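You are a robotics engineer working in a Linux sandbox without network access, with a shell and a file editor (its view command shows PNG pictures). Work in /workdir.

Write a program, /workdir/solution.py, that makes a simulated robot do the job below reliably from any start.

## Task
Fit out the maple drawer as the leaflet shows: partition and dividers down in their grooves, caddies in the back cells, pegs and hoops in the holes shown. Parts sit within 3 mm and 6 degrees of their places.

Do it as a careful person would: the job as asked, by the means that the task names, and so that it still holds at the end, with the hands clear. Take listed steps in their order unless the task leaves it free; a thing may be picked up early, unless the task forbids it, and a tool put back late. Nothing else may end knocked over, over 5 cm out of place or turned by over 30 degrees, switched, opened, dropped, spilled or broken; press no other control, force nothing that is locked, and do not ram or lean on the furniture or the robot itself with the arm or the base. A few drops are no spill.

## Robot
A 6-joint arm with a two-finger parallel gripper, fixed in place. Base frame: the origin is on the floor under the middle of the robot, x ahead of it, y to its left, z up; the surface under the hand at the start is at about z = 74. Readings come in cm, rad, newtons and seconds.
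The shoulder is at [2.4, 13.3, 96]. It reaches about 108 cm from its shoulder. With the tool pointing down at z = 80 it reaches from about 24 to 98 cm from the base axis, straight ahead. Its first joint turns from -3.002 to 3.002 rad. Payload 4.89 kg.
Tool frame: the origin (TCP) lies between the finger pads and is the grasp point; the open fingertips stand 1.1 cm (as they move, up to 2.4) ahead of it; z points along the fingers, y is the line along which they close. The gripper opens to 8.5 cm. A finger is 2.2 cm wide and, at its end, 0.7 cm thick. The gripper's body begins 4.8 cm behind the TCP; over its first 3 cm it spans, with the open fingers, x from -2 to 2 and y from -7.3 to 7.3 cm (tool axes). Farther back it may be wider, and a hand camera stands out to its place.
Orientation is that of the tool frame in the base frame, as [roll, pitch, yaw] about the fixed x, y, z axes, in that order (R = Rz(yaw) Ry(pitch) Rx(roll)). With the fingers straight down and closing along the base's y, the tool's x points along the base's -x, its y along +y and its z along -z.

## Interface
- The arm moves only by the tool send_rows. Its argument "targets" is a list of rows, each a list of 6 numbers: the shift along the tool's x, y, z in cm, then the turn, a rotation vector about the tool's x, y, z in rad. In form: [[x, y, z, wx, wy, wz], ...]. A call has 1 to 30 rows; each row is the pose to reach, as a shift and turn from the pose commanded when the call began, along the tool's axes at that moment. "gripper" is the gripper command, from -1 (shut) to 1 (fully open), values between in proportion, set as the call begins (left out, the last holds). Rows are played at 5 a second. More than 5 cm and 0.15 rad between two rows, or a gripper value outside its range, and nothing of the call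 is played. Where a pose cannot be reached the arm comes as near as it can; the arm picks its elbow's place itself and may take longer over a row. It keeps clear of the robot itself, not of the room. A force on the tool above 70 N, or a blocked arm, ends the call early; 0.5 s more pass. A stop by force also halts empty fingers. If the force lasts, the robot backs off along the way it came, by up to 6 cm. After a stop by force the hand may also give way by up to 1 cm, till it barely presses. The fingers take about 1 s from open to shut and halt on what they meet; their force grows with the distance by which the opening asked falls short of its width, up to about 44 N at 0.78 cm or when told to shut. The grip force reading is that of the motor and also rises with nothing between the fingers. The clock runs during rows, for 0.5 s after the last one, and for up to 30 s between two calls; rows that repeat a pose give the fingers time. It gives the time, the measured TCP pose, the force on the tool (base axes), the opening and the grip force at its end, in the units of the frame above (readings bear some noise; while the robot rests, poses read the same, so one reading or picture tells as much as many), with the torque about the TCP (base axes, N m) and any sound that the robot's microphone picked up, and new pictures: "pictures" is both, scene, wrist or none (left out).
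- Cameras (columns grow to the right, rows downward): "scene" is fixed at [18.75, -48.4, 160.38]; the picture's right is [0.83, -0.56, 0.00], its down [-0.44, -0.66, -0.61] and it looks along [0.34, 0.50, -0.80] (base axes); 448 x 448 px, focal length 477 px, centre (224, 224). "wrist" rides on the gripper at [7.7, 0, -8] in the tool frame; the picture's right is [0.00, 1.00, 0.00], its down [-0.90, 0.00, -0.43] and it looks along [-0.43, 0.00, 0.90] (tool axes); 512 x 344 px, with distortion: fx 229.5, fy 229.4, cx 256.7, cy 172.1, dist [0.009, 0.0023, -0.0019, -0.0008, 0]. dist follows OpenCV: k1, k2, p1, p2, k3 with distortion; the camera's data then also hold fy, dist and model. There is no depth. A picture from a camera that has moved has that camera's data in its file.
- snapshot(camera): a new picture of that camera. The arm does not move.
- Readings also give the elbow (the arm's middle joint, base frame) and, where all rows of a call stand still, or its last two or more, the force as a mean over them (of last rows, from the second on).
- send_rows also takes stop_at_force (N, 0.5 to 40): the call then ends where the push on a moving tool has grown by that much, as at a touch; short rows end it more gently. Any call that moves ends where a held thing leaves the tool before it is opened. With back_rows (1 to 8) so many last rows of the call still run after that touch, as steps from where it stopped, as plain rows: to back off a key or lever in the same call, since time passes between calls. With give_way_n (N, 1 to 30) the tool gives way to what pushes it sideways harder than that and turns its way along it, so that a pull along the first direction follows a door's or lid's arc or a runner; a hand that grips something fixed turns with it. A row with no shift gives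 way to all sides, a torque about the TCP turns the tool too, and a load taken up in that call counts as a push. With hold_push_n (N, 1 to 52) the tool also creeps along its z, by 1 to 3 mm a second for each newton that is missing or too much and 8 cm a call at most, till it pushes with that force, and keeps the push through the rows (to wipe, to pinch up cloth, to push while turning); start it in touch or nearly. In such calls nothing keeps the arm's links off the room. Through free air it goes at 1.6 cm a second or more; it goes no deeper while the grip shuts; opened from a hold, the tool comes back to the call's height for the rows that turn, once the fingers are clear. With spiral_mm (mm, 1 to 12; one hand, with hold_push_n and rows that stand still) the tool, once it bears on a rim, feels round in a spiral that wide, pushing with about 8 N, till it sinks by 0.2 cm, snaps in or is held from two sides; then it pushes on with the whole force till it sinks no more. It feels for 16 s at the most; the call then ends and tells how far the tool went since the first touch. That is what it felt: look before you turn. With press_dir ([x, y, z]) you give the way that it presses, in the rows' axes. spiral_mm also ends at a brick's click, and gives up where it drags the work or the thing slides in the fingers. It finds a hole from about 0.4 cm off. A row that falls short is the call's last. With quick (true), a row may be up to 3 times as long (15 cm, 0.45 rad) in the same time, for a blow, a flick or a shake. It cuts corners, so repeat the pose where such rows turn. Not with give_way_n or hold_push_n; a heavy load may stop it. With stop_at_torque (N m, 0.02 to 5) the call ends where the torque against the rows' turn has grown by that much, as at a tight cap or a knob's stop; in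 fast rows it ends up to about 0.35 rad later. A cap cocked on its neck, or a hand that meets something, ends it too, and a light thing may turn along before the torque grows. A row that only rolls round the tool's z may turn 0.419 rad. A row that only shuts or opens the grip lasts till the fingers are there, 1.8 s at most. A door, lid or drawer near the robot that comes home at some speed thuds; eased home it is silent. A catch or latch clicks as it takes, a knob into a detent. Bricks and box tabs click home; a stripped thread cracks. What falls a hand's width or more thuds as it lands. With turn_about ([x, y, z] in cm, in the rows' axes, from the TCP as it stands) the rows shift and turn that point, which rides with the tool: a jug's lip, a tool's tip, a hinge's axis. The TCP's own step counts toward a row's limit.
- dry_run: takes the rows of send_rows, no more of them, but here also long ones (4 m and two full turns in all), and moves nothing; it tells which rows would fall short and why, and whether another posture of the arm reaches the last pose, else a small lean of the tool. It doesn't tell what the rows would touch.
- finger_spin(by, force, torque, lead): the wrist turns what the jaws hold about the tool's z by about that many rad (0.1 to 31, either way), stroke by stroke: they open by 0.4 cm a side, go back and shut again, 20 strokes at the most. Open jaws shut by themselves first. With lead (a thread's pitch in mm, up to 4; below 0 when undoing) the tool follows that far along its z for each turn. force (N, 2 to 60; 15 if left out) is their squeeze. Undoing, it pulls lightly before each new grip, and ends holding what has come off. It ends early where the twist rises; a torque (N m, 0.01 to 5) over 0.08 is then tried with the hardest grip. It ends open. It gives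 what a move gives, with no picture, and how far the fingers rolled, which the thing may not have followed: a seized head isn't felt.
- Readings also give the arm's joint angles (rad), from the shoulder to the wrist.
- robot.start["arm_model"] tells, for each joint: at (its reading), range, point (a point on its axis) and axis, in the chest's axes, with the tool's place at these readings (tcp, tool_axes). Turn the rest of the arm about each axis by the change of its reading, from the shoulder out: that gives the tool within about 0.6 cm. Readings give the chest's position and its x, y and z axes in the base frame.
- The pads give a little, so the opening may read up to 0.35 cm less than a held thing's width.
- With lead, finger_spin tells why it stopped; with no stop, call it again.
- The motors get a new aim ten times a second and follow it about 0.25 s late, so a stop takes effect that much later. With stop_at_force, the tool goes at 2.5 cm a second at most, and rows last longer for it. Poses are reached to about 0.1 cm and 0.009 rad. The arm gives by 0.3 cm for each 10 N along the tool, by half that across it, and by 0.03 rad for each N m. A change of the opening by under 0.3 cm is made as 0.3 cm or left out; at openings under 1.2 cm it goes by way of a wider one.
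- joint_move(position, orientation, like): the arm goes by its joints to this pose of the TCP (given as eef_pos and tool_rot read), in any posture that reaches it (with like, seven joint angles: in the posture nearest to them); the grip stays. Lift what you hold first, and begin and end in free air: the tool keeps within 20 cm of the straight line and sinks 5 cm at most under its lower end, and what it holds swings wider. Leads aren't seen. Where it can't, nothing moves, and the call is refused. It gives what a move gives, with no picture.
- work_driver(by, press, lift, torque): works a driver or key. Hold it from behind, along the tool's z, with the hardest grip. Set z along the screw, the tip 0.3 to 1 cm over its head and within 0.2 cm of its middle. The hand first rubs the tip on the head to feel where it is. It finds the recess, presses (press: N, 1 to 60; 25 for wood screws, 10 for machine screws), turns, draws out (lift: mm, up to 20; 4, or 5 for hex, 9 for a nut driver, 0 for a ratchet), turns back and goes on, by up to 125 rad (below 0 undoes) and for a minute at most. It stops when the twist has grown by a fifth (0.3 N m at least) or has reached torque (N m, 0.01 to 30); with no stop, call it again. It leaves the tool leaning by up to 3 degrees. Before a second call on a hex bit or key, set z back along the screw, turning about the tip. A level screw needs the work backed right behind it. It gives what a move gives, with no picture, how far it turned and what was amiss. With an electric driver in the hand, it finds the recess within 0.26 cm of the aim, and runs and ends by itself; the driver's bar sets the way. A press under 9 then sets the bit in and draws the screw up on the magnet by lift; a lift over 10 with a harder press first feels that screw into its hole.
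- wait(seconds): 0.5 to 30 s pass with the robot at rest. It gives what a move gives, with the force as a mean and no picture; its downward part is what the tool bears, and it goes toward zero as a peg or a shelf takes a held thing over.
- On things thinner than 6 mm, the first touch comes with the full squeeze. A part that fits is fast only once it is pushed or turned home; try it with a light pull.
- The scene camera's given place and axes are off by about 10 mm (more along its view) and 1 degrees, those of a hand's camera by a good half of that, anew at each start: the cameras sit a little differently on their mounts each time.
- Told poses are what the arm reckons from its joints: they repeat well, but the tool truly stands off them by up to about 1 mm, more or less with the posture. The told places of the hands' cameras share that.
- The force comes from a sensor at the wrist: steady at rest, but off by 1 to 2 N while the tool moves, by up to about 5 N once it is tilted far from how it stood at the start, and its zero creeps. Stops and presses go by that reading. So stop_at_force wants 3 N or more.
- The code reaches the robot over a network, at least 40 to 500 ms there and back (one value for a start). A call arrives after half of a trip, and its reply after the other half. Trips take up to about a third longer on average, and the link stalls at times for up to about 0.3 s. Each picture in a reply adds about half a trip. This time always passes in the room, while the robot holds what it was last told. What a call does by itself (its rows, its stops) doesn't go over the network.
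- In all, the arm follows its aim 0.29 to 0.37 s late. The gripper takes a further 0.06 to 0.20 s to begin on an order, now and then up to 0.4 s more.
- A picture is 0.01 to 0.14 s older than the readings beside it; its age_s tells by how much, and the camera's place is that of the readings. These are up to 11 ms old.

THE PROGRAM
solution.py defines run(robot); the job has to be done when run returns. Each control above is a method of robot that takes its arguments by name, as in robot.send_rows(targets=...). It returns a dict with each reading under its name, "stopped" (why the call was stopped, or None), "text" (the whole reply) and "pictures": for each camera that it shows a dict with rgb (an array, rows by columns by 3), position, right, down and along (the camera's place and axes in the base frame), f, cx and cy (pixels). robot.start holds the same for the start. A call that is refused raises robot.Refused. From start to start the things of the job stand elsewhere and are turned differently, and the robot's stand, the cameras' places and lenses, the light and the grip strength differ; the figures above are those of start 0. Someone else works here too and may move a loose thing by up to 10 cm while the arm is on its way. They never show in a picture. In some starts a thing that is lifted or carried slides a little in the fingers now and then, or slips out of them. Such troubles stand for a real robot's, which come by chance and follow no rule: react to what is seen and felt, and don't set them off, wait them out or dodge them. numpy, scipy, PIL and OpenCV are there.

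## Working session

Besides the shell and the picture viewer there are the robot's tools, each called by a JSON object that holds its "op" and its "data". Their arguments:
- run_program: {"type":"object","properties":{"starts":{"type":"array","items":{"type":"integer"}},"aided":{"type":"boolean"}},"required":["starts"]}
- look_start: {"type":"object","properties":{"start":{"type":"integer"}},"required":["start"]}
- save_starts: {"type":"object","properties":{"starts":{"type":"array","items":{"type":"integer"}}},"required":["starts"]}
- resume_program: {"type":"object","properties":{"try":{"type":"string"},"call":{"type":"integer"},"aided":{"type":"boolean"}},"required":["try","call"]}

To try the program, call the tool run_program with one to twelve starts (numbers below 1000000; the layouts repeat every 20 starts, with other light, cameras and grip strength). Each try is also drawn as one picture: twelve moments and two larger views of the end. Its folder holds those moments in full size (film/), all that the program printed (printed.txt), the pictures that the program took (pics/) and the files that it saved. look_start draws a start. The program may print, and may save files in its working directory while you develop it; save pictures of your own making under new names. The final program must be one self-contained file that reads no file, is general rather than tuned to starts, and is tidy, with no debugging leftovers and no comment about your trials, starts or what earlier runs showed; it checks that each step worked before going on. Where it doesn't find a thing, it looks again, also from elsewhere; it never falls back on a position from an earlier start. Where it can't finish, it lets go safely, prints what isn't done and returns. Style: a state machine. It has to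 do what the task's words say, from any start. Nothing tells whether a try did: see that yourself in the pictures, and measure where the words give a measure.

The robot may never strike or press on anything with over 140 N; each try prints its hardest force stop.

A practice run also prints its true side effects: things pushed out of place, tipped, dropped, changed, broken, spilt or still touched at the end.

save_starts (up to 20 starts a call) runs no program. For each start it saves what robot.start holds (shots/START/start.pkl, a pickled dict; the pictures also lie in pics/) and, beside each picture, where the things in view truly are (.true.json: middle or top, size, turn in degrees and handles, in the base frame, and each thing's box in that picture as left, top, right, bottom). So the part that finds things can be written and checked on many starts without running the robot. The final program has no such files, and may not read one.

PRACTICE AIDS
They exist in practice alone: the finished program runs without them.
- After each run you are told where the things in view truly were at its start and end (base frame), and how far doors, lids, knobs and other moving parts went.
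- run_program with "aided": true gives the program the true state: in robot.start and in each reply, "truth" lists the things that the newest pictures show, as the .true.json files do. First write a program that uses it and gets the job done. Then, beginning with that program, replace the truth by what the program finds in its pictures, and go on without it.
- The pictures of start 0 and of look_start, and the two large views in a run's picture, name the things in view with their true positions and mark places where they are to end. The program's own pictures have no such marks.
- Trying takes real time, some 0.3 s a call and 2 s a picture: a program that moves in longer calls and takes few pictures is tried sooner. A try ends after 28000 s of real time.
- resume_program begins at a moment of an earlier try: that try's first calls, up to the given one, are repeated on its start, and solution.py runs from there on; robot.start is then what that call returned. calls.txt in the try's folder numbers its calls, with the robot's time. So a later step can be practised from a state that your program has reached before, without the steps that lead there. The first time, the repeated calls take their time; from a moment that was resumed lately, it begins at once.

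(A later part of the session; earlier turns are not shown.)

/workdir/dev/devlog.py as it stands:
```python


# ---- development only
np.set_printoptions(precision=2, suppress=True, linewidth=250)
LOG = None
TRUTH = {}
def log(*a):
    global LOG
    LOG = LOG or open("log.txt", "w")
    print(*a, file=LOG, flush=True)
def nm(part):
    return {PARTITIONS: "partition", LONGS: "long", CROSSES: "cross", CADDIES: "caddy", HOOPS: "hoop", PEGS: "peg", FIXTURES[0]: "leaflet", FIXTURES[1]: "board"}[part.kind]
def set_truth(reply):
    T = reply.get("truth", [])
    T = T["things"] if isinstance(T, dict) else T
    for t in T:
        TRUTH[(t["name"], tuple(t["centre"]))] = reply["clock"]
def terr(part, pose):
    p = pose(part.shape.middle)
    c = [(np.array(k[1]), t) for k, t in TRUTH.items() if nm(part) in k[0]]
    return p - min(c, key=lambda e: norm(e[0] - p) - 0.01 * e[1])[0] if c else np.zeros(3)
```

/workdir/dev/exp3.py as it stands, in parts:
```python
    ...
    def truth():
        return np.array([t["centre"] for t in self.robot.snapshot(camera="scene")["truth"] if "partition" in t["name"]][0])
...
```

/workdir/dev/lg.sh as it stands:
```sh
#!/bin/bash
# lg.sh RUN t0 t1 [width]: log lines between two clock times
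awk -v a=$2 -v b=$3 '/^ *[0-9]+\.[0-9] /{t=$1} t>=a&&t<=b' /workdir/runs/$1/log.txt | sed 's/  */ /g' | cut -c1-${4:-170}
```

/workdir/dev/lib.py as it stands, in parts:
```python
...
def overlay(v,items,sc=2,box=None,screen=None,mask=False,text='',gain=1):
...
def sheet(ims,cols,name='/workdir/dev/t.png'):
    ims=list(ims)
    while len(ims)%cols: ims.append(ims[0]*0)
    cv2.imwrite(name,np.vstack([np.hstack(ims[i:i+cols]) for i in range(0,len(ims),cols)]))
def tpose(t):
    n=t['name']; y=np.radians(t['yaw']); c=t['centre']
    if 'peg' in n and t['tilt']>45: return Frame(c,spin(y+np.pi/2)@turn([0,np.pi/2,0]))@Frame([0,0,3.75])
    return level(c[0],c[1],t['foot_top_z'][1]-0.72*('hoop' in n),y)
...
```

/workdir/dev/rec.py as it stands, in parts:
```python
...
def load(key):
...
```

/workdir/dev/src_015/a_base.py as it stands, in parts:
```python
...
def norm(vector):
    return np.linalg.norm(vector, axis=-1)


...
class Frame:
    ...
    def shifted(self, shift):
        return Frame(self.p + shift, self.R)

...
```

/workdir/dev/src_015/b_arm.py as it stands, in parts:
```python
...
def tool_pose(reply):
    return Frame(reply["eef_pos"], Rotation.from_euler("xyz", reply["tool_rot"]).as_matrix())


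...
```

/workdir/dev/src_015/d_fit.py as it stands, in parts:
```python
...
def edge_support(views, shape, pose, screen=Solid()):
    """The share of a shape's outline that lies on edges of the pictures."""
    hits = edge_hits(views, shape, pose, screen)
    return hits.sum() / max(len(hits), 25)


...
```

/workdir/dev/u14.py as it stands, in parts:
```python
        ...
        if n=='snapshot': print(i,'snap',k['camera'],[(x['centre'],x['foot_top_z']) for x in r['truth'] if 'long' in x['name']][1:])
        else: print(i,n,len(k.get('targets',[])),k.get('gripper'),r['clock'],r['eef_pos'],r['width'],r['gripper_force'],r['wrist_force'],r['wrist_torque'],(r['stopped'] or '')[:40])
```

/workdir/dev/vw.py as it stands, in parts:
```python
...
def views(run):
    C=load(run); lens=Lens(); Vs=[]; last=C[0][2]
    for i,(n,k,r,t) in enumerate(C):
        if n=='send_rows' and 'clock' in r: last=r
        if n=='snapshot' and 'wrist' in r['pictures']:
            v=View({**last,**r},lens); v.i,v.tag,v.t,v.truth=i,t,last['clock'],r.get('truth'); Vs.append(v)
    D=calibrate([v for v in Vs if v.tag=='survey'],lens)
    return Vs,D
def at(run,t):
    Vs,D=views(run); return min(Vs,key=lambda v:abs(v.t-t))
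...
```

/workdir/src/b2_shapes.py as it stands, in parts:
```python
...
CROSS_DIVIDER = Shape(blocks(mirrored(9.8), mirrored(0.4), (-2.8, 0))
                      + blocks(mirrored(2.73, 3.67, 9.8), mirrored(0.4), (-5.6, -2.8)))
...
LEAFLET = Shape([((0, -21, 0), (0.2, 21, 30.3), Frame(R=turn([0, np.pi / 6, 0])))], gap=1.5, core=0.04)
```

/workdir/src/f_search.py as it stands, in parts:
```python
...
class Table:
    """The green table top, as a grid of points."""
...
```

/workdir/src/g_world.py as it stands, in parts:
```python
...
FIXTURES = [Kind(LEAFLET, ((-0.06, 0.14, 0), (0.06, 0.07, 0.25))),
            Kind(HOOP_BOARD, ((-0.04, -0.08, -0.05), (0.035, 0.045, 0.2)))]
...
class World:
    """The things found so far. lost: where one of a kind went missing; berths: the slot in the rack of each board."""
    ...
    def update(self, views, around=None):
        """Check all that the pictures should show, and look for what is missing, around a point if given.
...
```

```bash
cd /workdir; for s in 120 121 122 123; do echo == $s; grep -E "DROPPED|GIVE UP|chose|aside |shoved|LOSE|on rim|find |down " runs/018_start$s/log.txt | sed 's/  */ /g' | grep -v "find .* False" | awk '/down/{printf "%s:%s ", $1,$2; next} {print}' | cut -c1-175; done
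```

```text
== 120
 chose direct [ 1. 0. 0. 1. 26.77] [52.5 41.12 77.72] [0. 0. 1.] True err [ 0. 0.02 -0.08]
 DROPPED partition [52.62 36.72 91.03] 0 6
 LOSE [52.62 36.72 91.03] None None
 chose direct [ 1. 0. 0. 1. 26.74] [52.49 41.06 77.72] [-0. -0. 1.] True err [-0.01 -0.04 -0.08]
down:-0.09  chose direct [ 1. 0. 0. 1. 24.09] [52.52 45.32 77.53] [0. 0. 1.] True err [ 0.02 0.02 -0.07]
 DROPPED long divider [53.5 21.51 90.6 ] 6 6
 LOSE [53.5 21.51 90.6 ] None None
 find long True 0.76,0.39/0.1* 0.60,0.50/0.9* 0.41,0.79/5.8* 0.37,0.61/3.0*
 chose direct [0. 0. 0. 0. 1.01] [53.44 21.03 81.73] [-0. 1. 0.02] False err [ 0.04 0.03 -0.07]
 chose detour [0. 0. 1. 0. 1.01] [53.44 21.03 81.73] [-0. 1. 0.02] True err [ 0.04 0.03 -0.07]
 231.1 set_aside long divider [46.04 46.69 97.3 ] w 5.59
 aside -0.02 [-1. 0.01 0. ] [-2. -0.6 1.7] stopped in row 7: the force on the tool changed by
 chose direct [ 1. 0. 0. 0. 27.66] [46.12 46.94 88.59] [-0.99 -0.13 0. ] True err [0.02 0.04 0.79]
down:4.61  on rim 1.05 [-3.06 1.11 5.33] 
down:-0.01  chose direct [ 1. 0. 0. 1. 21.92] [52.54 49.52 77.55] [-0. 0. 1.] True err [ 0.04 0.02 -0.05]
down:-0.08  chose direct [ 1. 0. 0. 1. 29.68] [52.49 53.72 77.56] [0. 0. 1.] True err [-0.01 0.02 -0.04]
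 DROPPED cross divider [51.75 51.43 89.48] 0 13
 LOSE [51.75 51.43 89.48] None None
 chose direct [ 1. 0. 0. 1. 29.56] [53.29 53.68 77.55] [-0. -0. 1.] True err [-0.01 -0.02 -0.05]
down:5.42  on rim 0.23 [ 0.47 -0.2 4.13] 
down:-0.14  chose direct [ 1. 0. 0. 1. 33.58] [52.5 57.91 77.53] [ 0. -0. 1.] True err [-0. 0.01 -0.07]
 LOSE [51.07 54.9 89.55] stopped in row 5: the held thing left the tool; the commanded pose is now the measured one None
 find cross True 0.83,0.62/0.1* 0.83,0.62/0.1* 0.83,0.62/0.1* 0.83,0.61/0.1*
 chose direct [ 1. 0. 0. 0. 38.83] [51.98 62.87 74.4 ] [ 0.01 -1. 0.02] False err [-0.02 -0.13 -0. ]
 chose detour [ 1. 0. 1. 0. 38.83] [51.98 62.87 74.4 ] [ 0.01 -1. 0.02] False err [-0.02 -0.13 -0. ]
 chose shove [ 1. 0. 2. 0. 38.83] [51.98 62.87 74.4 ] [ 0.01 -1. 0.02] True err [-0.02 -0.13 -0. ]
 shoved [ 7.26 -0.06 0.04] [ 7.2 -0.04 0. ] [-0.8 -0.6 -0.6] 
 LOSE [46.41 62.85 83.12] None None
 find cross True 0.82,0.54/0.1* 0.82,0.54/0.1* 0.82,0.50/0.1* 0.82,0.50/0.1*
 chose direct [ 1. 0. 0. 0. 39.6] [57.85 62.79 74.47] [-0.01 -1. 0.03] False err [ 0.05 -0.11 0.07]
 chose detour [ 1. 0. 1. 0. 39.6] [57.85 62.79 74.47] [-0.01 -1. 0.03] True err [ 0.05 -0.11 0.07]
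 LOSE [72.03 0.26 91.23] None None
 find cross True 0.75,0.62/0.1* 0.74,0.57/0.1* 0.54,0.58/0.1*
 chose direct [ 0. 0. 0. 0. 22.59] [62.99 6.88 80.39] [ 0.4 -0.92 0.01] False err [-0.01 -0.02 -0.11]
 chose detour [ 0. 0. 1. 0. 22.59] [62.99 6.88 80.39] [ 0.4 -0.92 0.01] True err [-0.01 -0.02 -0.11]
 617.6 set_aside cross divider [46.08 43.78 96.8 ] w 5.59
 aside -0.07 [-1. 0. 0.] [-0.7 1.6 -0.5] stopped in row 7: the force on the tool changed by
 chose direct [ 1. 0. 0. 0. 20.6] [46.19 44.68 84.84] [-1. 0.04 0. ] True err [ 0.09 -0.12 0.24]
down:0.09 
== 121
 chose direct [ 1. 0. 0. 1. 26.76] [52.56 41.06 77.72] [0. 0. 1.] True err [ 0.06 -0.04 -0.08]
 DROPPED partition [53.36 18.9 91.09] 4 6
 LOSE [53.36 18.9 91.09] None None
 find partition True 0.79,0.85/0.1* 0.79,0.85/0.1* 0.79,0.85/0.1* 0.57,0.65/2.6*
 find caddy True 0.50,0.97/6.7* 0.55,0.43/6.1* 0.47,0.44/0.1
 chose direct [ 0. 0. 0. 0. 11.76] [52.87 26.27 81.88] [-0.21 0.02 0.98] True err [ 0.07 -0.03 -0.12]
down:-0.11  chose direct [ 1. 0. 0. 1. 24.05] [52.56 45.24 77.56] [ 0. -0. 1.] True err [ 0.06 -0.06 -0.04]
down:-0.07  chose direct [ 1. 0. 0. 1. 21.9] [52.57 49.44 77.55] [-0. 0. 1.] True err [ 0.07 -0.06 -0.05]
 DROPPED long divider [53.49 27.83 90.6 ] 5 5
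 LOSE [53.49 27.83 90.6 ] None None
 find long True 0.39,0.85/2.8*
 find long True 0.74,0.89/0.1* 0.42,0.99/5.8* 0.41,0.99/5.7*
 chose direct [0. 0. 0. 0. 5.09] [53.44 31.69 84.13] [0. 0. 1.] True err [ 0.04 -0.01 -0.07]
down:-0.08  chose direct [ 1. 0. 0. 1. 29.74] [52.59 53.7 77.52] [ 0. -0. 1.] True err [ 0.09 0. -0.08]
 DROPPED cross divider [55.88 32.48 89.55] 8 13
 LOSE [55.88 32.48 89.55] None None
 find cross True 0.61,0.79/0.2*
 chose direct [ 1. 0. 0. 0. 14.19] [59.3 37.9 75.91] [ 0. 0.78 -0.62] False err [-0. 0. -0.19]
 chose direct [ 1. 0. 0. 1. 33.84] [52.57 57.91 77.52] [ 0. -0. 1.] True err [ 0.07 0.01 -0.08]
 354.6 set_aside cross divider [50.84 45.27 88.9 ] w 0.79
 aside -0.09 [ 0. -0. 1.] [ 0.8 -0.9 0.7] stopped in row 7: the force on the tool changed by
 chose direct [ 1. 0. 0. 0. 14.21] [59.3 37.9 75.91] [ 0. 0.78 -0.62] False err [-0. 0. -0.19]
 chose direct [ 1. 0. 0. 1. 21.44] [52.73 45.19 77.6 ] [0. 0. 1.] True err [ 0.13 -0.01 -0. ]
 378.4 set_aside cross divider [50.84 45.21 88.96] w 0.79
 aside -0.01 [0. 0. 1.] [ 0.5 -0.9 0.5] stopped in row 7: the force on the tool changed by
 chose direct [ 1. 0. 0. 0. 14.23] [59.3 37.9 75.91] [ 0. 0.78 -0.62] False err [-0. 0. -0.19]
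 chose direct [ 1. 0. 0. 1. 21.52] [52.65 45.23 77.6 ] [0. 0. 1.] True err [ 0.05 0.03 -0. ]
 402.3 set_aside cross divider [50.82 45.25 89.03] w 0.79
 aside -0.04 [-0. -0. 1.] [ 0.4 -0.6 0.7] stopped in row 7: the force on the tool changed by
 chose direct [ 1. 0. 0. 0. 14.18] [59.3 37.9 75.91] [ 0. 0.78 -0.62] False err [-0. 0. -0.19]
 chose direct [ 1. 0. 0. 1. 21.43] [52.72 45.2 77.6 ] [0. 0. 1.] True err [ 0.12 0. -0. ]
down:-0.03  chose direct [ 1. 0. 0. 0. 17.4] [59.3 37.9 75.91] [ 0. 0.78 -0.62] False err [-0. 0. -0.19]
 chose detour [ 1. 0. 1. 0. 17.4] [59.3 37.9 75.91] [ 0. 0.78 -0.62] True err [-0. 0. -0.19]
 472.4 set_aside cross divider [42.62 45.28 95.98] w 0.79
 aside 1.46 [-1. -0. -0.] [-2. 0. -1.2] stopped in row 4: the force on the tool changed by
 aside 1.48 [-1. -0. 0.] [-2.1 0.1 0.1] stopped in row 4: the force on the tool changed by
 aside 1.48 [-1. -0. 0.] [-2.3 0.4 0.3] stopped in row 4: the force on the tool changed by
 aside 1.46 [-1. 0. -0.] [-1.7 0.4 0.1] stopped in row 4: the force on the tool changed by
 aside 1.49 [-1. -0. 0.] [-2.6 0.2 0.2] stopped in row 4: the force on the tool changed by
 494.0 set_aside cross divider [42.63 45.33 96.09] w 0.79
 aside -0.08 [-1. -0. -0.] [-2.5 0.2 0.2] stopped in row 7: the force on the tool changed by
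 chose direct [ 1. 0. 0. 0. 21.11] [45.99 45.23 84.49] [-1. -0. 0.02] True err [-0.01 -0.07 -0.11]
down:-0.27  find caddy True 0.82,0.74/0.7* 0.82,0.72/0.9* 0.81,0.73/0.9* 0.81,0.72/0.9*
== 122
 chose direct [ 1. 0. 0. 1. 27.14] [62.46 36.1 77.78] [ 0. -0. 1.] True err [-0.04 0. -0.02]
 DROPPED partition [62.18 9.18 90.99] 5 6
 LOSE [62.18 9.18 90.99] None None
 find partition True 0.89,0.76/0.0* 0.89,0.76/0.0* 0.89,0.76/0.0* 0.60,0.61/3.0*
 chose direct [0. 0. 0. 0. 9.17] [62.31 17.78 84.37] [0. 0. 1.] True err [ 0.01 -0.02 -0.03]
down:-0.06  chose direct [ 1. 0. 0. 1. 24.42] [62.46 40.26 77.59] [ 0. -0. 1.] True err [-0.04 -0.04 -0.01]
down:-0.07  chose direct [ 1. 0. 0. 1. 22.24] [62.46 44.46 77.59] [-0. 0. 1.] True err [-0.04 -0.04 -0.01]
 DROPPED long divider [62.3 26.87 90.61] 3 5
 LOSE [62.3 26.87 90.61] None None
 find long True
 find long True 0.67,0.89/0.1*
 chose direct [ 1. 0. 0. 0. 11.29] [62.6 32.55 75.82] [-0.01 -0.82 -0.57] False err [-0.1 -0.05 -0.08]
 chose detour [ 1. 0. 1. 0. 11.29] [62.6 32.55 75.82] [-0.01 -0.82 -0.57] False err [-0.1 -0.05 -0.08]
 chose shove [ 1. 0. 2. 0. 11.29] [62.6 32.55 75.82] [-0.01 -0.82 -0.57] True err [-0.1 -0.05 -0.08]
 shoved [10.7 -0.02 -0. ] [10.7 0.02 0. ] [ 0.1 0.8 -0.3] 
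 LOSE [56.9 34.83 83.71] None None
 find long True 0.77,0.90/0.1* 0.42,0.71/3.7* 0.42,0.66/4.0*
 chose direct [ 1. 0. 0. 0. 15.15] [72.21 32.56 75.83] [ 0. -0.82 -0.57] False err [ 0.01 -0.04 -0.07]
 chose detour [ 1. 0. 1. 0. 15.15] [72.21 32.56 75.83] [ 0. -0.82 -0.57] False err [ 0.01 -0.04 -0.07]
 chose shove [ 1. 0. 2. 0. 15.15] [72.21 32.56 75.83] [ 0. -0.82 -0.57] True err [ 0.01 -0.04 -0.07]
 LOSE [86.98 32.63 87.57] None None
GIVE UP could not find a long divider that can be taken
 chose direct [ 1. 0. 0. 1. 29.86] [62.46 48.68 77.6 ] [-0. 0. 1.] True err [-0.04 -0.02 -0. ]
down:2.44 down:-0.16  chose direct [ 1. 0. 0. 1. 34.11] [62.46 52.87 77.6 ] [-0. 0. 1.] True err [-0.04 -0.03 -0. ]
 DROPPED cross divider [59.88 40.47 89.51] 4 13
 LOSE [59.88 40.47 89.51] None None
 find long True 0.85,0.91/0.1*
 find cross True 0.74,0.29/0.1* 0.73,0.31/0.1* 0.73,0.31/0.1* 0.73,0.30/0.1*
 chose direct [ 1. 0. 0. 0. 21.86] [60.65 40.53 76.85] [0.01 1. 0.05] False err [-0.05 0.03 0.05]
 chose detour [ 1. 0. 1. 0. 21.86] [60.65 40.53 76.85] [0.01 1. 0.05] True err [-0.05 0.03 0.05]
 523.4 set_aside cross divider [68.91 42.99 94.06] w 5.59
 aside -0.10 [-1. 0. 0.] [-0.9 0. -0.6] stopped in row 7: the force on the tool changed by
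 chose direct [ 1. 0. 0. 0. 25.6] [56.01 44.51 84.5 ] [-1. -0. 0.] True err [-0.09 0.01 -0.1 ]
down:5.84  on rim 0.24 [-0.96 0.26 3.48] 
down:-0.20 
== 123
 chose direct [ 1. 0. 0. 1. 27.39] [57.51 36.16 77.74] [ 0. -0. 1.] True err [ 0.01 0.06 -0.06]
 DROPPED partition [57.29 32.27 91.02] 0 7
 LOSE [57.29 32.27 91.02] None None
 chose direct [ 1. 0. 0. 1. 27.35] [57.51 36.09 77.71] [ 0. -0. 1.] True err [ 0.01 -0.01 -0.09]
down:-0.11  chose direct [ 1. 0. 0. 1. 24.7] [57.47 40.34 77.53] [-0. -0. 1.] True err [-0.03 0.04 -0.07]
 DROPPED long divider [57.22 36.26 90.61] 0 6
 LOSE [57.22 36.26 90.61] None None
 find long True 0.87,0.68/0.1* 0.87,0.68/0.1* 0.49,0.33/5.1* 0.50,0.12/9.0*
 find peg True 0.63,0.91/3.0* 0.62,0.88/6.9* 0.66,0.74/11.9* 0.61,0.79/7.8*
 chose direct [ 1. 0. 0. 0. 22.12] [57.49 37.49 76.75] [-0. 1. 0.01] False err [-0.01 -0.01 -0.05]
 chose direct [ 1. 0. 0. 1. 28.98] [57.48 44.54 77.51] [-0. 0. 1.] True err [-0.02 0.04 -0.09]
down:-0.11  chose direct [ 1. 0. 0. 0. 15.77] [57.49 37.49 76.75] [-0. 1. 0.01] False err [-0.01 -0.01 -0.05]
 chose detour [ 1. 0. 1. 0. 15.77] [57.49 37.49 76.75] [-0. 1. 0.01] True err [-0.01 -0.01 -0.05]
 303.4 set_aside long divider [51.09 45.99 97.12] w 5.59
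 aside -0.06 [ 1. -0. -0.] [2.3 2.2 0.8] stopped in row 7: the force on the tool changed by
 chose direct [ 1. 0. 0. 0. 22.4] [51.1 43.05 87.04] [0.99 0.12 0.02] True err [-0. 0.05 -0.76]
 LOSE [43.64 43.56 91.96] None None
 find long True 0.71,0.93/0.1*
 chose direct [ 1. 0. 0. 0. 22.55] [51.06 42.96 87.67] [ 0.99 0.13 -0. ] True err [-0.04 -0.04 -0.13]
down:-0.17  chose direct [ 1. 0. 0. 1. 29.97] [57.47 48.74 77.5 ] [0. 0. 1.] True err [-0.03 0.04 -0.1 ]
down:2.63 down:2.62 down:-0.13  chose direct [ 1. 0. 0. 1. 34.51] [57.49 52.93 77.51] [0. 0. 1.] True err [-0.01 0.03 -0.09]
 DROPPED cross divider [55.89 50.29 89.43] 0 13
 LOSE [55.89 50.29 89.43] None None
 chose direct [ 1. 0. 0. 0. 33.6] [56.29 52.29 78.28] [-0.1 0.02 1. ] True err [-0.01 -0.01 -0.12]
down:-0.11 
```

```bash
cd /workdir; dev/lg.sh 018_start121 95 135 200 | grep -v "track .*sup 0.[6-9]"; echo; dev/lg.sh 018_start121 315 380 200 | grep -v "track .*sup 0.[6-9]"
```

```text
 113.3 choose partition [56.78 21.27 98.94] w 0.0
 chose direct [ 0. 0. 0. 0. 11.76] [52.87 26.27 81.88] [-0.21 0.02 0.98] True err [ 0.07 -0.03 -0.12]
 113.3 approach partition [56.78 21.27 98.94] w 0.0
 plan cost 0.78 grip [ 0. 0. -0.02] lean 0.21 open 3.2 roll 0.22

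 330.4 choose cross divider [56.81 43.09 98.93] w 0.0
 chose direct [ 1. 0. 0. 0. 14.19] [59.3 37.9 75.91] [ 0. 0.78 -0.62] False err [-0. 0. -0.19]
 chose direct [ 1. 0. 0. 1. 33.84] [52.57 57.91 77.52] [ 0. -0. 1.] True err [ 0.07 0.01 -0.08]
 330.4 approach cross divider [56.81 43.09 98.93] w 0.0
 plan cost 1.39 grip [ 1.3 0. -0.01] lean 0.00 open 2.8 roll 0.72
 343.6 grasp cross divider [51.26 57.83 86.78] w 2.81
 at pick [-0. -0.01 -0.08 -0.78 1.4 1.33] 
 closed 0.79 step [-0.43 -0.01 -0.08 -0. 0. 0. ]
 349.5 carry cross divider [51.28 57.89 80.24] w 0.79
 354.6 set_aside cross divider [50.84 45.27 88.9 ] w 0.79
 held cross 0.51 [-0. -0.02 0. -0.03] *0.64 [ 0.6 -0.02 0. -0.04] 0.50 [-0.01 -0.02 0.16 0.31] err [-0.13 -0.05 -0.02]
 drawer edges [ 0.04 -0.02 0.88] sup 0.80 n 129 [0] 
 held cross *0.66 [0. 0.03 0. 0.06] 0.67 [ 0.3 0.02 0. -0.02] 0.64 [-0. 0.03 0.17 0.15] err [-0.04 -0.01 -0.04]
 drawer edges [-0.08 0.01 -3.02] sup 0.92 n 49 [0] 
 aside -0.09 [ 0. -0. 1.] [ 0.8 -0.9 0.7] stopped in row 7: the force on the tool changed by
 365.2 choose cross divider [51.43 45.2 87.75] w 1.8
 chose direct [ 1. 0. 0. 0. 14.21] [59.3 37.9 75.91] [ 0. 0.78 -0.62] False err [-0. 0. -0.19]
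 chose direct [ 1. 0. 0. 1. 21.44] [52.73 45.19 77.6 ] [0. 0. 1.] True err [ 0.13 -0.01 -0. ]
 365.2 approach cross divider [51.43 45.2 87.75] w 1.8
 plan cost 1.14 grip [ 1.3 0. -0.01] lean 0.00 open 2.8 roll 0.57
 367.7 grasp cross divider [51.44 45.21 86.93] w 2.74
 at pick [-0.02 0.01 -0.01 3.09 0.36 0.97] 
 closed 0.79 step [-0.46 -0.01 -0.01 0. 0. -0. ]
 373.6 carry cross divider [51.45 45.21 80.39] w 0.79
 378.4 set_aside cross divider [50.84 45.21 88.96] w 0.79
 held cross 0.53 [-0. 0.01 0. 0.08] *0.67 [ 0.6 0.01 -0. 0.19] 0.52 [-0. 0.01 0.22 0.3 ] err [ 0. 0.01 -0.03]
 drawer edges [ 0.08 -0.01 3.12] sup 0.81 n 124 [0] 
 held cross *0.63 [ 0. -0.02 0. 0.12] 0.67 [-0.31 -0.03 0. 0.11] 0.63 [-0. -0.02 0.22 0.23] err [-0.04 0.01 0.04]
 drawer edges [-0.09 -0.01 -3.16] sup 0.94 n 48 [0] 
 aside -0.01 [0. 0. 1.] [ 0.5 -0.9 0.5] stopped in row 7: the force on the tool changed by
```

```bash
cd /workdir; dev/lg.sh 018_start122 240 400 200 | grep -v "track .*sup 0.[6-9]\|sits" | head -50; grep -n "" runs/018_start122/calls.txt | sed -n 120,150p | cut -c1-200
```

```text
 255.2 choose long divider [62.54 32.65 93.4 ] w 0.0
 255.2 search long divider [62.54 32.65 93.4 ] w 0.0
 drawer edges [0.01 0.06 0.17] sup 0.82 n 2346 [24, 23, 24, 0, 5, 8, 0, 13] [-0. 0.01 -0.1 ]
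 or sup 0.68 [ 0.01 -0.01 -0.01 0.03 0. -0. ]
 or sup 0.74 [ 0.02 0. -0. 0. -0. -0. ]
 find long False
 find long True 0.67,0.89/0.1*
 299.6 choose long divider [ 50.42 57.08 107.99] w 0.0
 chose direct [ 1. 0. 0. 0. 11.29] [62.6 32.55 75.82] [-0.01 -0.82 -0.57] False err [-0.1 -0.05 -0.08]
 chose detour [ 1. 0. 1. 0. 11.29] [62.6 32.55 75.82] [-0.01 -0.82 -0.57] False err [-0.1 -0.05 -0.08]
 chose shove [ 1. 0. 2. 0. 11.29] [62.6 32.55 75.82] [-0.01 -0.82 -0.57] True err [-0.1 -0.05 -0.08]
 299.6 shove long divider [ 50.42 57.08 107.99] w 0.0
 shoved [10.7 -0.02 -0. ] [10.7 0.02 0. ] [ 0.1 0.8 -0.3] 
 LOSE [56.9 34.83 83.71] None None
 346.4 search long divider [56.9 34.83 83.71] w 0.0
 drawer edges [-0.04 -0.01 -1.2 ] sup 0.81 n 1142 [0, 0, 11, 0] [ 0.03 -0.01 1.64]
 track leaflet sup 0.14 n 170 step [0.25 0.4 0. ] 0.007 err [0. 0. 0.]
 or sup 0.54 [-0.26 -0.29 0.76 0. -0.09 -0.04]
 or sup 0.88 [-0.01 -0.09 -0.11 0.04 -0.01 0. ]
 find leaflet False 0.51,0.77/0.0 0.65,0.26/0.0 0.54,0.49/0.0 0.46,0.64/0.0
 find long True 0.77,0.90/0.1* 0.42,0.71/3.7* 0.42,0.66/4.0*
 364.6 choose long divider [75.27 36.47 98.94] w 0.0
 chose direct [ 1. 0. 0. 0. 15.15] [72.21 32.56 75.83] [ 0. -0.82 -0.57] False err [ 0.01 -0.04 -0.07]
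 chose detour [ 1. 0. 1. 0. 15.15] [72.21 32.56 75.83] [ 0. -0.82 -0.57] False err [ 0.01 -0.04 -0.07]
 chose shove [ 1. 0. 2. 0. 15.15] [72.21 32.56 75.83] [ 0. -0.82 -0.57] True err [ 0.01 -0.04 -0.07]
 364.6 shove long divider [75.27 36.47 98.94] w 0.0
 LOSE [86.98 32.63 87.57] None None
120:120 271.9 s snapshot
121:121 275.7 s send_rows
122:122 275.9 s snapshot
123:123 279.9 s send_rows
124:124 280.0 s snapshot
125:125 283.2 s send_rows
126:126 283.4 s snapshot
127:127 287.2 s send_rows
128:128 287.3 s snapshot
129:129 290.7 s send_rows
130:130 290.9 s snapshot
131:131 295.3 s send_rows
132:132 295.4 s snapshot
133:133 299.6 s send_rows
134:134 299.8 s snapshot
135:135 334.2 s send_rows
136:136 338.2 s send_rows
137:137 343.5 s send_rows
138:138 344.6 s send_rows
139:139 346.4 s send_rows
140:140 350.3 s send_rows
141:141 350.4 s snapshot
142:142 355.1 s send_rows
143:143 355.2 s snapshot
144:144 359.8 s send_rows
145:145 359.9 s snapshot
146:146 364.6 s send_rows
147:147 364.7 s snapshot
148:148 397.7 s send_rows
149:149 400.1 s send_rows
150:150 401.9 s send_rows
```

```bash
cd /workdir; cat dev/rec.py dev/v8.py dev/vw.py dev/lib.py; ls runs/018_start122 | head -20
```

```text
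import pickle,glob,os
def load(key):
    run=key if os.path.isdir(key) else sorted(glob.glob(f'/workdir/runs/*{key}*'))[-1]
    if os.path.exists(run+'/calls.pkl'): return pickle.load(open(run+'/calls.pkl','rb'))
    out=[]
    for name in sorted(glob.glob(run+'/calls*.pks')):
        f=open(name,'rb')
        while True:
            try: out.append(pickle.load(f))
            except Exception: break
    return out
from vw import *
run=sys.argv[1]; ts=[float(t) for t in sys.argv[2:]]
Vs,D=views(run)
print([(round(v.t),v.tag[:2]) for v in Vs if min(ts)-5<v.t<max(ts)+5])
sheet([overlay(at(run,t),[],sc=1,text='%.0f %s'%(at(run,t).t,at(run,t).tag),gain=1.3) for t in ts],2)
from lib import *
import functools
@functools.lru_cache(None)
def views(run):
    C=load(run); lens=Lens(); Vs=[]; last=C[0][2]
    for i,(n,k,r,t) in enumerate(C):
        if n=='send_rows' and 'clock' in r: last=r
        if n=='snapshot' and 'wrist' in r['pictures']:
            v=View({**last,**r},lens); v.i,v.tag,v.t,v.truth=i,t,last['clock'],r.get('truth'); Vs.append(v)
    D=calibrate([v for v in Vs if v.tag=='survey'],lens)
    return Vs,D
def at(run,t):
    Vs,D=views(run); return min(Vs,key=lambda v:abs(v.t-t))
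def filled(D,n=15):
    W=World(); W.drawer=D
    for s in SLOTS[:n]:
        p=Part(s.kind,D@s.pose); p.slot=s; W.parts.append(p)
    return W
import sys,glob,os,warnings; sys.path[:0]=['/workdir/dev']
from rec import load
for _f in ('a_base','b_arm','b2_shapes','c_camera','d_fit','e_drawer','f_search','g_world','h_plan','i_job'):
    if os.path.exists(f'/workdir/src/{_f}.py'): exec(compile(open(f'/workdir/src/{_f}.py').read(),_f+'.py','exec'))
exec(open('/workdir/dev/devlog.py').read()); LOG=sys.stdout
np.set_printoptions(precision=2,suppress=True,linewidth=200)
H24=np.array([[(i-2.5)*4.0,(1.5-j)*4.3,0] for i in range(6) for j in range(4)])
def calib(C):
    mount=np.zeros(6); b=[t for t in C[1][2]['truth'] if 'drawer' in t['name']][0]
    D=level(*b["centre"][:2],76.2,np.radians(b["yaw"]+90))@level(1.9,-10.05,0)
    idx=[i for i in range(45) if C[i][2].get('pictures') and C[i][3]=='partition:carry']
    V=[View(C[i][2],mount) for i in [1,2,3,4,5,6]+idx[:1]]; S=[dark_spots(v.rgb) for v in V]
    for gate in (1.6,.5,.4):
        G=D(H24); obs=[]
        for v,sp in zip(V,S):
            d=norm(G[:,None]-v.on_plane(sp[:,:2],D.p[2])[None]); m=np.where(d.min(1)<gate)[0]; obs.append((m,sp[d.argmin(1)[m],:2]))
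        def res(x):
            mount[:]=x[4:]; G=level(*x[:4])(H24); return np.concatenate([(v.project(G[m])-h).ravel() for v,(m,h) in zip(V,obs)])
        x=least_squares(res,np.r_[D.p,D.yaw,mount],loss='soft_l1',f_scale=.3).x; res(x); D=level(*x[:4])
    return mount,D
def overlay(v,items,sc=2,box=None,screen=None,mask=False,text='',gain=1):
    im=np.clip(v.rgb[:,:,::-1]*float(gain),0,255).astype(np.uint8)
    im=cv2.resize(im,None,fx=sc,fy=sc,interpolation=cv2.INTER_CUBIC)
    if mask:
        cs,_=cv2.findContours(cv2.resize(v.free,None,fx=sc,fy=sc,interpolation=0),cv2.RETR_LIST,cv2.CHAIN_APPROX_NONE); cv2.drawContours(im,cs,-1,(255,0,255),1)
    for k,(sh,p) in enumerate(items):
        _,px,_=seen_outline(v,sh,p,screen or Solid())
        for q in px: cv2.circle(im,tuple(np.round(((q+.5)*sc-.5)*8).astype(int).tolist()),8,[(0,255,0),(0,255,255),(255,255,0)][k%3],-1,cv2.LINE_AA,3)
    if box is not None:
        x,y,w,h=[int(b*sc) for b in box]; im=cv2.copyMakeBorder(im,h,h,w,w,0)[y+h:y+2*h,x+w:x+2*w].copy()
    cv2.putText(im,text,(3,14),0,.45,(0,255,255),1)
    return im
def sheet(ims,cols,name='/workdir/dev/t.png'):
    ims=list(ims)
    while len(ims)%cols: ims.append(ims[0]*0)
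    cv2.imwrite(name,np.vstack([np.hstack(ims[i:i+cols]) for i in range(0,len(ims),cols)]))
def tpose(t):
    n=t['name']; y=np.radians(t['yaw']); c=t['centre']
    if 'peg' in n and t['tilt']>45: return Frame(c,spin(y+np.pi/2)@turn([0,np.pi/2,0]))@Frame([0,0,3.75])
    return level(c[0],c[1],t['foot_top_z'][1]-0.72*('hoop' in n),y)
def tshape(t):
    n=t['name']
    for k,s in (('partition',PARTITION),('long',LONG_DIVIDER),('cross',CROSS_DIVIDER),('caddy',CADDY),('hoop',HOOP),('peg',PEG)):
        if k in n: return s
calls.txt
calls0.pks
calls1.pks
film
film.png
log.txt
pics
printed.txt
solution.py
```

```bash
cd /workdir/dev; cat > t17.py <<'E'
from vw import *
C=load('018_start122')
for i in range(146,152):
    n,k,r,t=C[i]
    if n=='send_rows': print(i,len(k['targets']),{a:b for a,b in k.items() if a!='targets'},r['eef_pos'],r['tool_rot'],r['stopped'],[ (a,r[a]) for a in r if 'reach' in a],r['wrist_force'])
run='018_start121'
Vs,D=views(run); ims=[]
for t in (343.6,346,367.7,370):
    v=min([v for v in Vs if v.t>=t-0.3],key=lambda v:v.t); T=v.truth['things'] if isinstance(v.truth,dict) else v.truth
    c=min([x for x in T if 'cross' in x['name']],key=lambda x:norm(np.array(x['centre'])-v.tool.p)); p=tpose(c)
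    print(v.t,v.tag,c['centre'],[(dx,round(edge_support([v],CROSS_DIVIDER,p.shifted([dx,0,0])),2)) for dx in (-.4,-.2,0,.2,.4,.6)])
    ims.append(overlay(v,[(CROSS_DIVIDER,p)],sc=1.5,gain=1.2,text='%.0f'%v.t))
sheet(ims,2)
E
python t17.py | cut -c1-400;  ./lg.sh 018_start121 330 350 | grep track
```

```text
146 19 {} [75.27, 36.47, 98.94] [-3.14, 0.115, 1.112] None [] [0.3, 0.4, -0.1]
148 11 {'gripper': -1.0} [87.03, 32.69, 84.06] [-3.14, -0.003, 1.578] None [] [0.2, 0.3, 0.1]
149 15 {'stop_at_force': 5.0} [87.01, 32.62, 81.05] [3.14, -0.002, 1.578] stopped in row 9: the force on the tool changed by as much as was asked; the commanded pose now lies on the row's line, as far along as the tool got [] [0.0, 0.3, -0.1]
150 5 {} [86.98, 32.63, 87.57] [3.138, -0.002, 1.578] None [] [0.4, 0.2, -1.1]
151 3 {} [87.02, 32.62, 96.05] [3.138, -0.002, 1.578] None [] [0.6, 0.0, -0.1]
343.6 approach [52.5, 57.9, 77.6] [(-0.4, np.float64(0.91)), (-0.2, np.float64(0.92)), (0, np.float64(0.9)), (0.2, np.float64(0.9)), (0.4, np.float64(0.88)), (0.6, np.float64(0.87))]
347.3 grasp [52.5, 57.9, 77.6] [(-0.4, np.float64(0.85)), (-0.2, np.float64(0.89)), (0, np.float64(0.85)), (0.2, np.float64(0.83)), (0.4, np.float64(0.81)), (0.6, np.float64(0.82))]
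367.7 approach [52.6, 45.2, 77.6] [(-0.4, np.float64(0.87)), (-0.2, np.float64(0.87)), (0, np.float64(0.9)), (0.2, np.float64(0.9)), (0.4, np.float64(0.84)), (0.6, np.float64(0.84))]
371.6 grasp [52.6, 45.2, 77.6] [(-0.4, np.float64(0.9)), (-0.2, np.float64(0.91)), (0, np.float64(0.92)), (0.2, np.float64(0.9)), (0.4, np.float64(0.89)), (0.6, np.float64(0.85))]
 track cross sup 0.94 n 148 step [ 0.01 -0.02 -0. ] 0.002 err [ 0.08 -0.02 -0.09]
 track cross sup 0.83 n 69 step [ 0.43 -0. -0. ] 0.000 err [ 0.51 -0.02 -0.09]
```

View /workdir/dev/t.png

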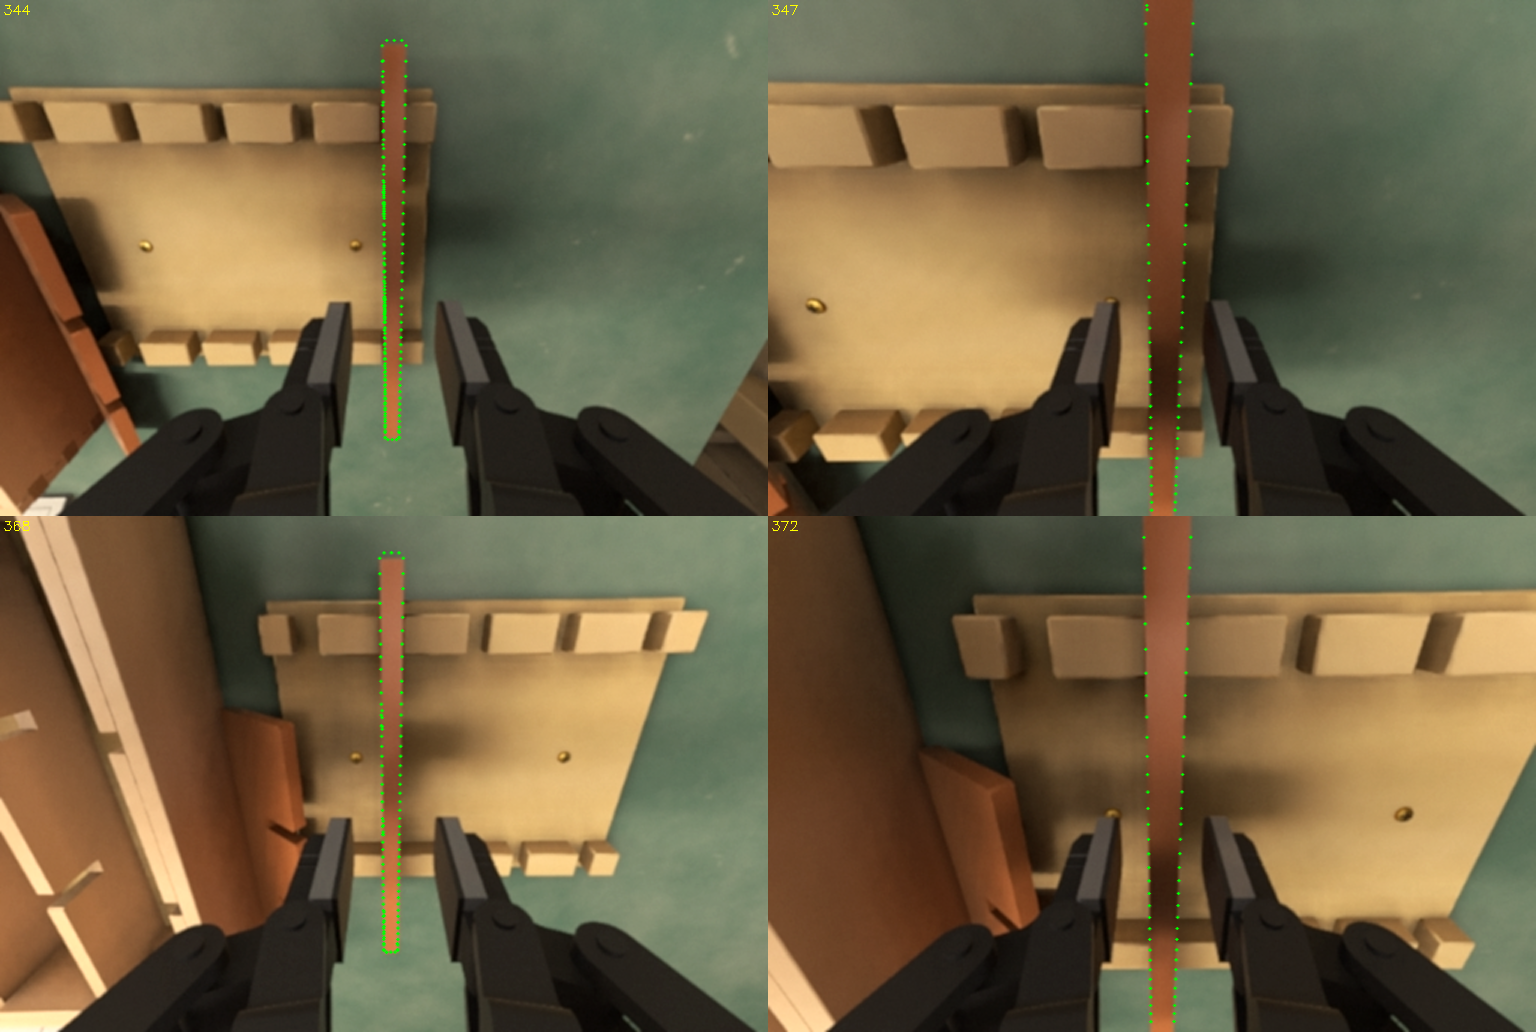

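```bash
cd /workdir/dev; python v8.py 018_start122 350 355 360 365
```

```text
[(350, 'se'), (355, 'se'), (360, 'se'), (365, 'se')]
```

View /workdir/dev/t.png

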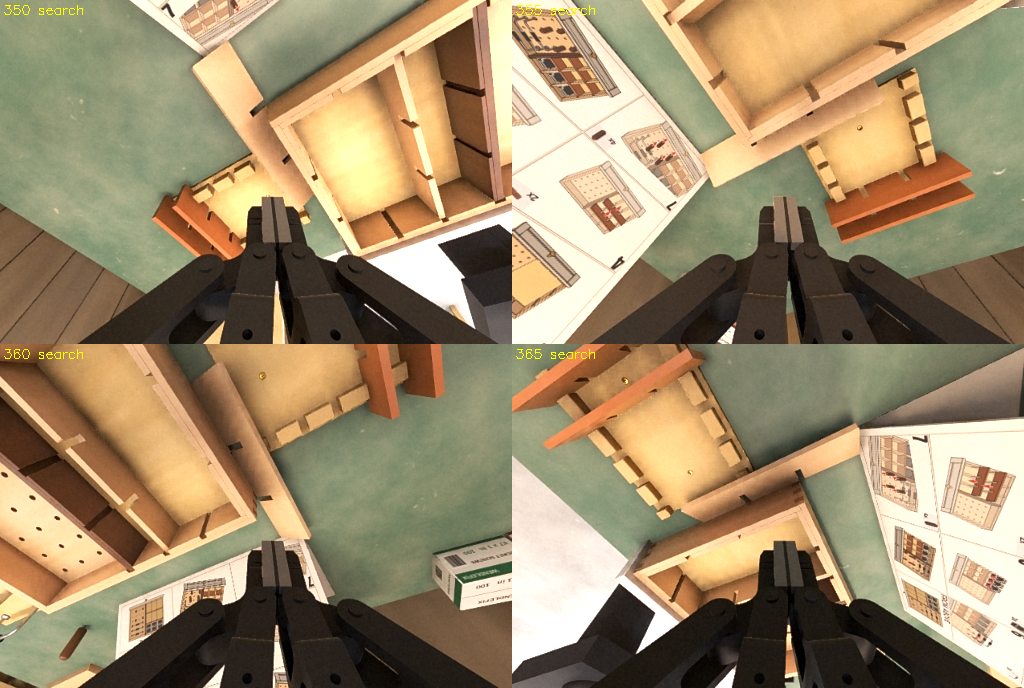

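```bash
cd /workdir/dev; cat > t18.py <<'E'
from vw import *
import lib
run='018_start122'
Vs,D=views(run); V=[v for v in Vs if v.tag=='survey']
W=World(); W.lens=V[0].lens; W.drawer=D; W.table=Table(V); W.update(V[:9])
L=[p for p in W.parts if p.kind is FIXTURES[0]][0]; print(L.pose.p,L.pose.yaw)
ims=[overlay(v,[(LEAFLET,L.pose)],sc=1,text='%.0f'%v.t) for v in [V[5],V[6],V[0]]+[at(run,t) for t in (355,360,365)]]
sheet(ims,3)
E
python t18.py | grep -v "  track\|find [^l]"; grep "leaflet" ../runs/018_start12*/log.txt | cut -c1-150
```

```text
   drawer edges [-0.01 -0.    0.26] sup 0.88 n 2597 [24, 16, 24, 0, 2, 6, 0, 24, 24] [ 0.  -0.  -0.2]
  find leaflet False 0.79,0.65/0.0 0.47,0.80/0.0
  find long False 0.76,0.78/0.0 0.76,0.76/0.0 0.49,0.58/0.0
  find long False 0.76,0.76/0.0 0.49,0.58/0.0
[82.95 12.26 74.13] 0.09853588085189512
../runs/018_start120/log.txt:  find leaflet False 0.84,0.67/0.0
../runs/018_start120/log.txt:   track leaflet sup 0.90 n 79 step [ 0.15 -0.08  0.01] 0.000 err [0. 0. 0.]
../runs/018_start120/log.txt:   track leaflet sup 0.75 n 80 step [-0.03  0.15  0.  ] 0.003 err [0. 0. 0.]
../runs/018_start120/log.txt:   track leaflet sup 0.83 n 64 step [ 0.13 -0.27  0.  ] 0.004 err [0. 0. 0.]
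../runs/018_start120/log.txt:   track leaflet sup 0.86 n 182 step [-0.27  0.21  0.02] 0.008 err [0. 0. 0.]
../runs/018_start120/log.txt:   track leaflet sup 0.88 n 102 step [ 0.09 -0.08  0.01] 0.001 err [0. 0. 0.]
../runs/018_start121/log.txt:  find leaflet False 0.80,0.71/0.0 0.38,0.46/0.0
../runs/018_start121/log.txt:   track leaflet sup 0.88 n 79 step [0.13 0.1  0.01] 0.001 err [0. 0. 0.]
../runs/018_start121/log.txt:   track leaflet sup 0.70 n 81 step [-0.01 -0.04  0.  ] 0.000 err [0. 0. 0.]
../runs/018_start121/log.txt:   track leaflet sup 0.77 n 98 step [-0.03 -0.05  0.01] 0.002 err [0. 0. 0.]
../runs/018_start121/log.txt:   track leaflet sup 0.87 n 83 step [-0.02  0.02  0.01] 0.002 err [0. 0. 0.]
../runs/018_start121/log.txt:   track leaflet sup 0.88 n 100 step [0.03 0.06 0.01] 0.001 err [0. 0. 0.]
../runs/018_start122/log.txt:  find leaflet False 0.79,0.65/0.0 0.47,0.80/0.0
../runs/018_start122/log.txt:   track leaflet sup 0.73 n 77 step [-0.03 -0.    0.  ] 0.001 err [0. 0. 0.]
../runs/018_start122/log.txt:   track leaflet sup 0.79 n 92 step [ 0.03 -0.11  0.01] 0.001 err [0. 0. 0.]
../runs/018_start122/log.txt:   track leaflet sup 0.81 n 91 step [ 0.04 -0.02  0.  ] 0.001 err [0. 0. 0.]
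../runs/018_start122/log.txt:   track leaflet sup 0.88 n 368 step [-0.12  0.06  0.02] 0.005 err [0. 0. 0.]
../runs/018_start122/log.txt:   track leaflet sup 0.14 n 170 step [0.25 0.4  0.  ] 0.007 err [0. 0. 0.]
../runs/018_start122/log.txt:  find leaflet False 0.51,0.77/0.0 0.65,0.26/0.0 0.54,0.49/0.0 0.46,0.64/0.0
../runs/018_start122/log.txt:   track leaflet sup 0.58 n 80 step [ 0.57 -0.51  0.  ] 0.012 err [0. 0. 0.]
../runs/018_start122/log.txt:   track leaflet sup 0.59 n 108 step [-0.11  0.05  0.01] 0.002 err [0. 0. 0.]
../runs/018_start123/log.txt:  find leaflet False 0.69,0.64/0.0
../runs/018_start123/log.txt:   track leaflet sup 0.77 n 98 step [0.05 0.05 0.01] 0.001 err [0. 0. 0.]
../runs/018_start123/log.txt:   track leaflet sup 0.83 n 97 step [ 0.03 -0.15  0.01] 0.003 err [0. 0. 0.]
../runs/018_start123/log.txt:   track leaflet sup 0.83 n 160 step [-0.06  0.11  0.01] 0.002 err [0. 0. 0.]
../runs/018_start123/log.txt:   track leaflet sup 0.85 n 85 step [ 0.15 -0.24  0.  ] 0.006 err [0. 0. 0.]
../runs/018_start123/log.txt:   track leaflet sup 0.90 n 115 step [-0.15  0.25  0.01] 0.005 err [0. 0. 0.]
```

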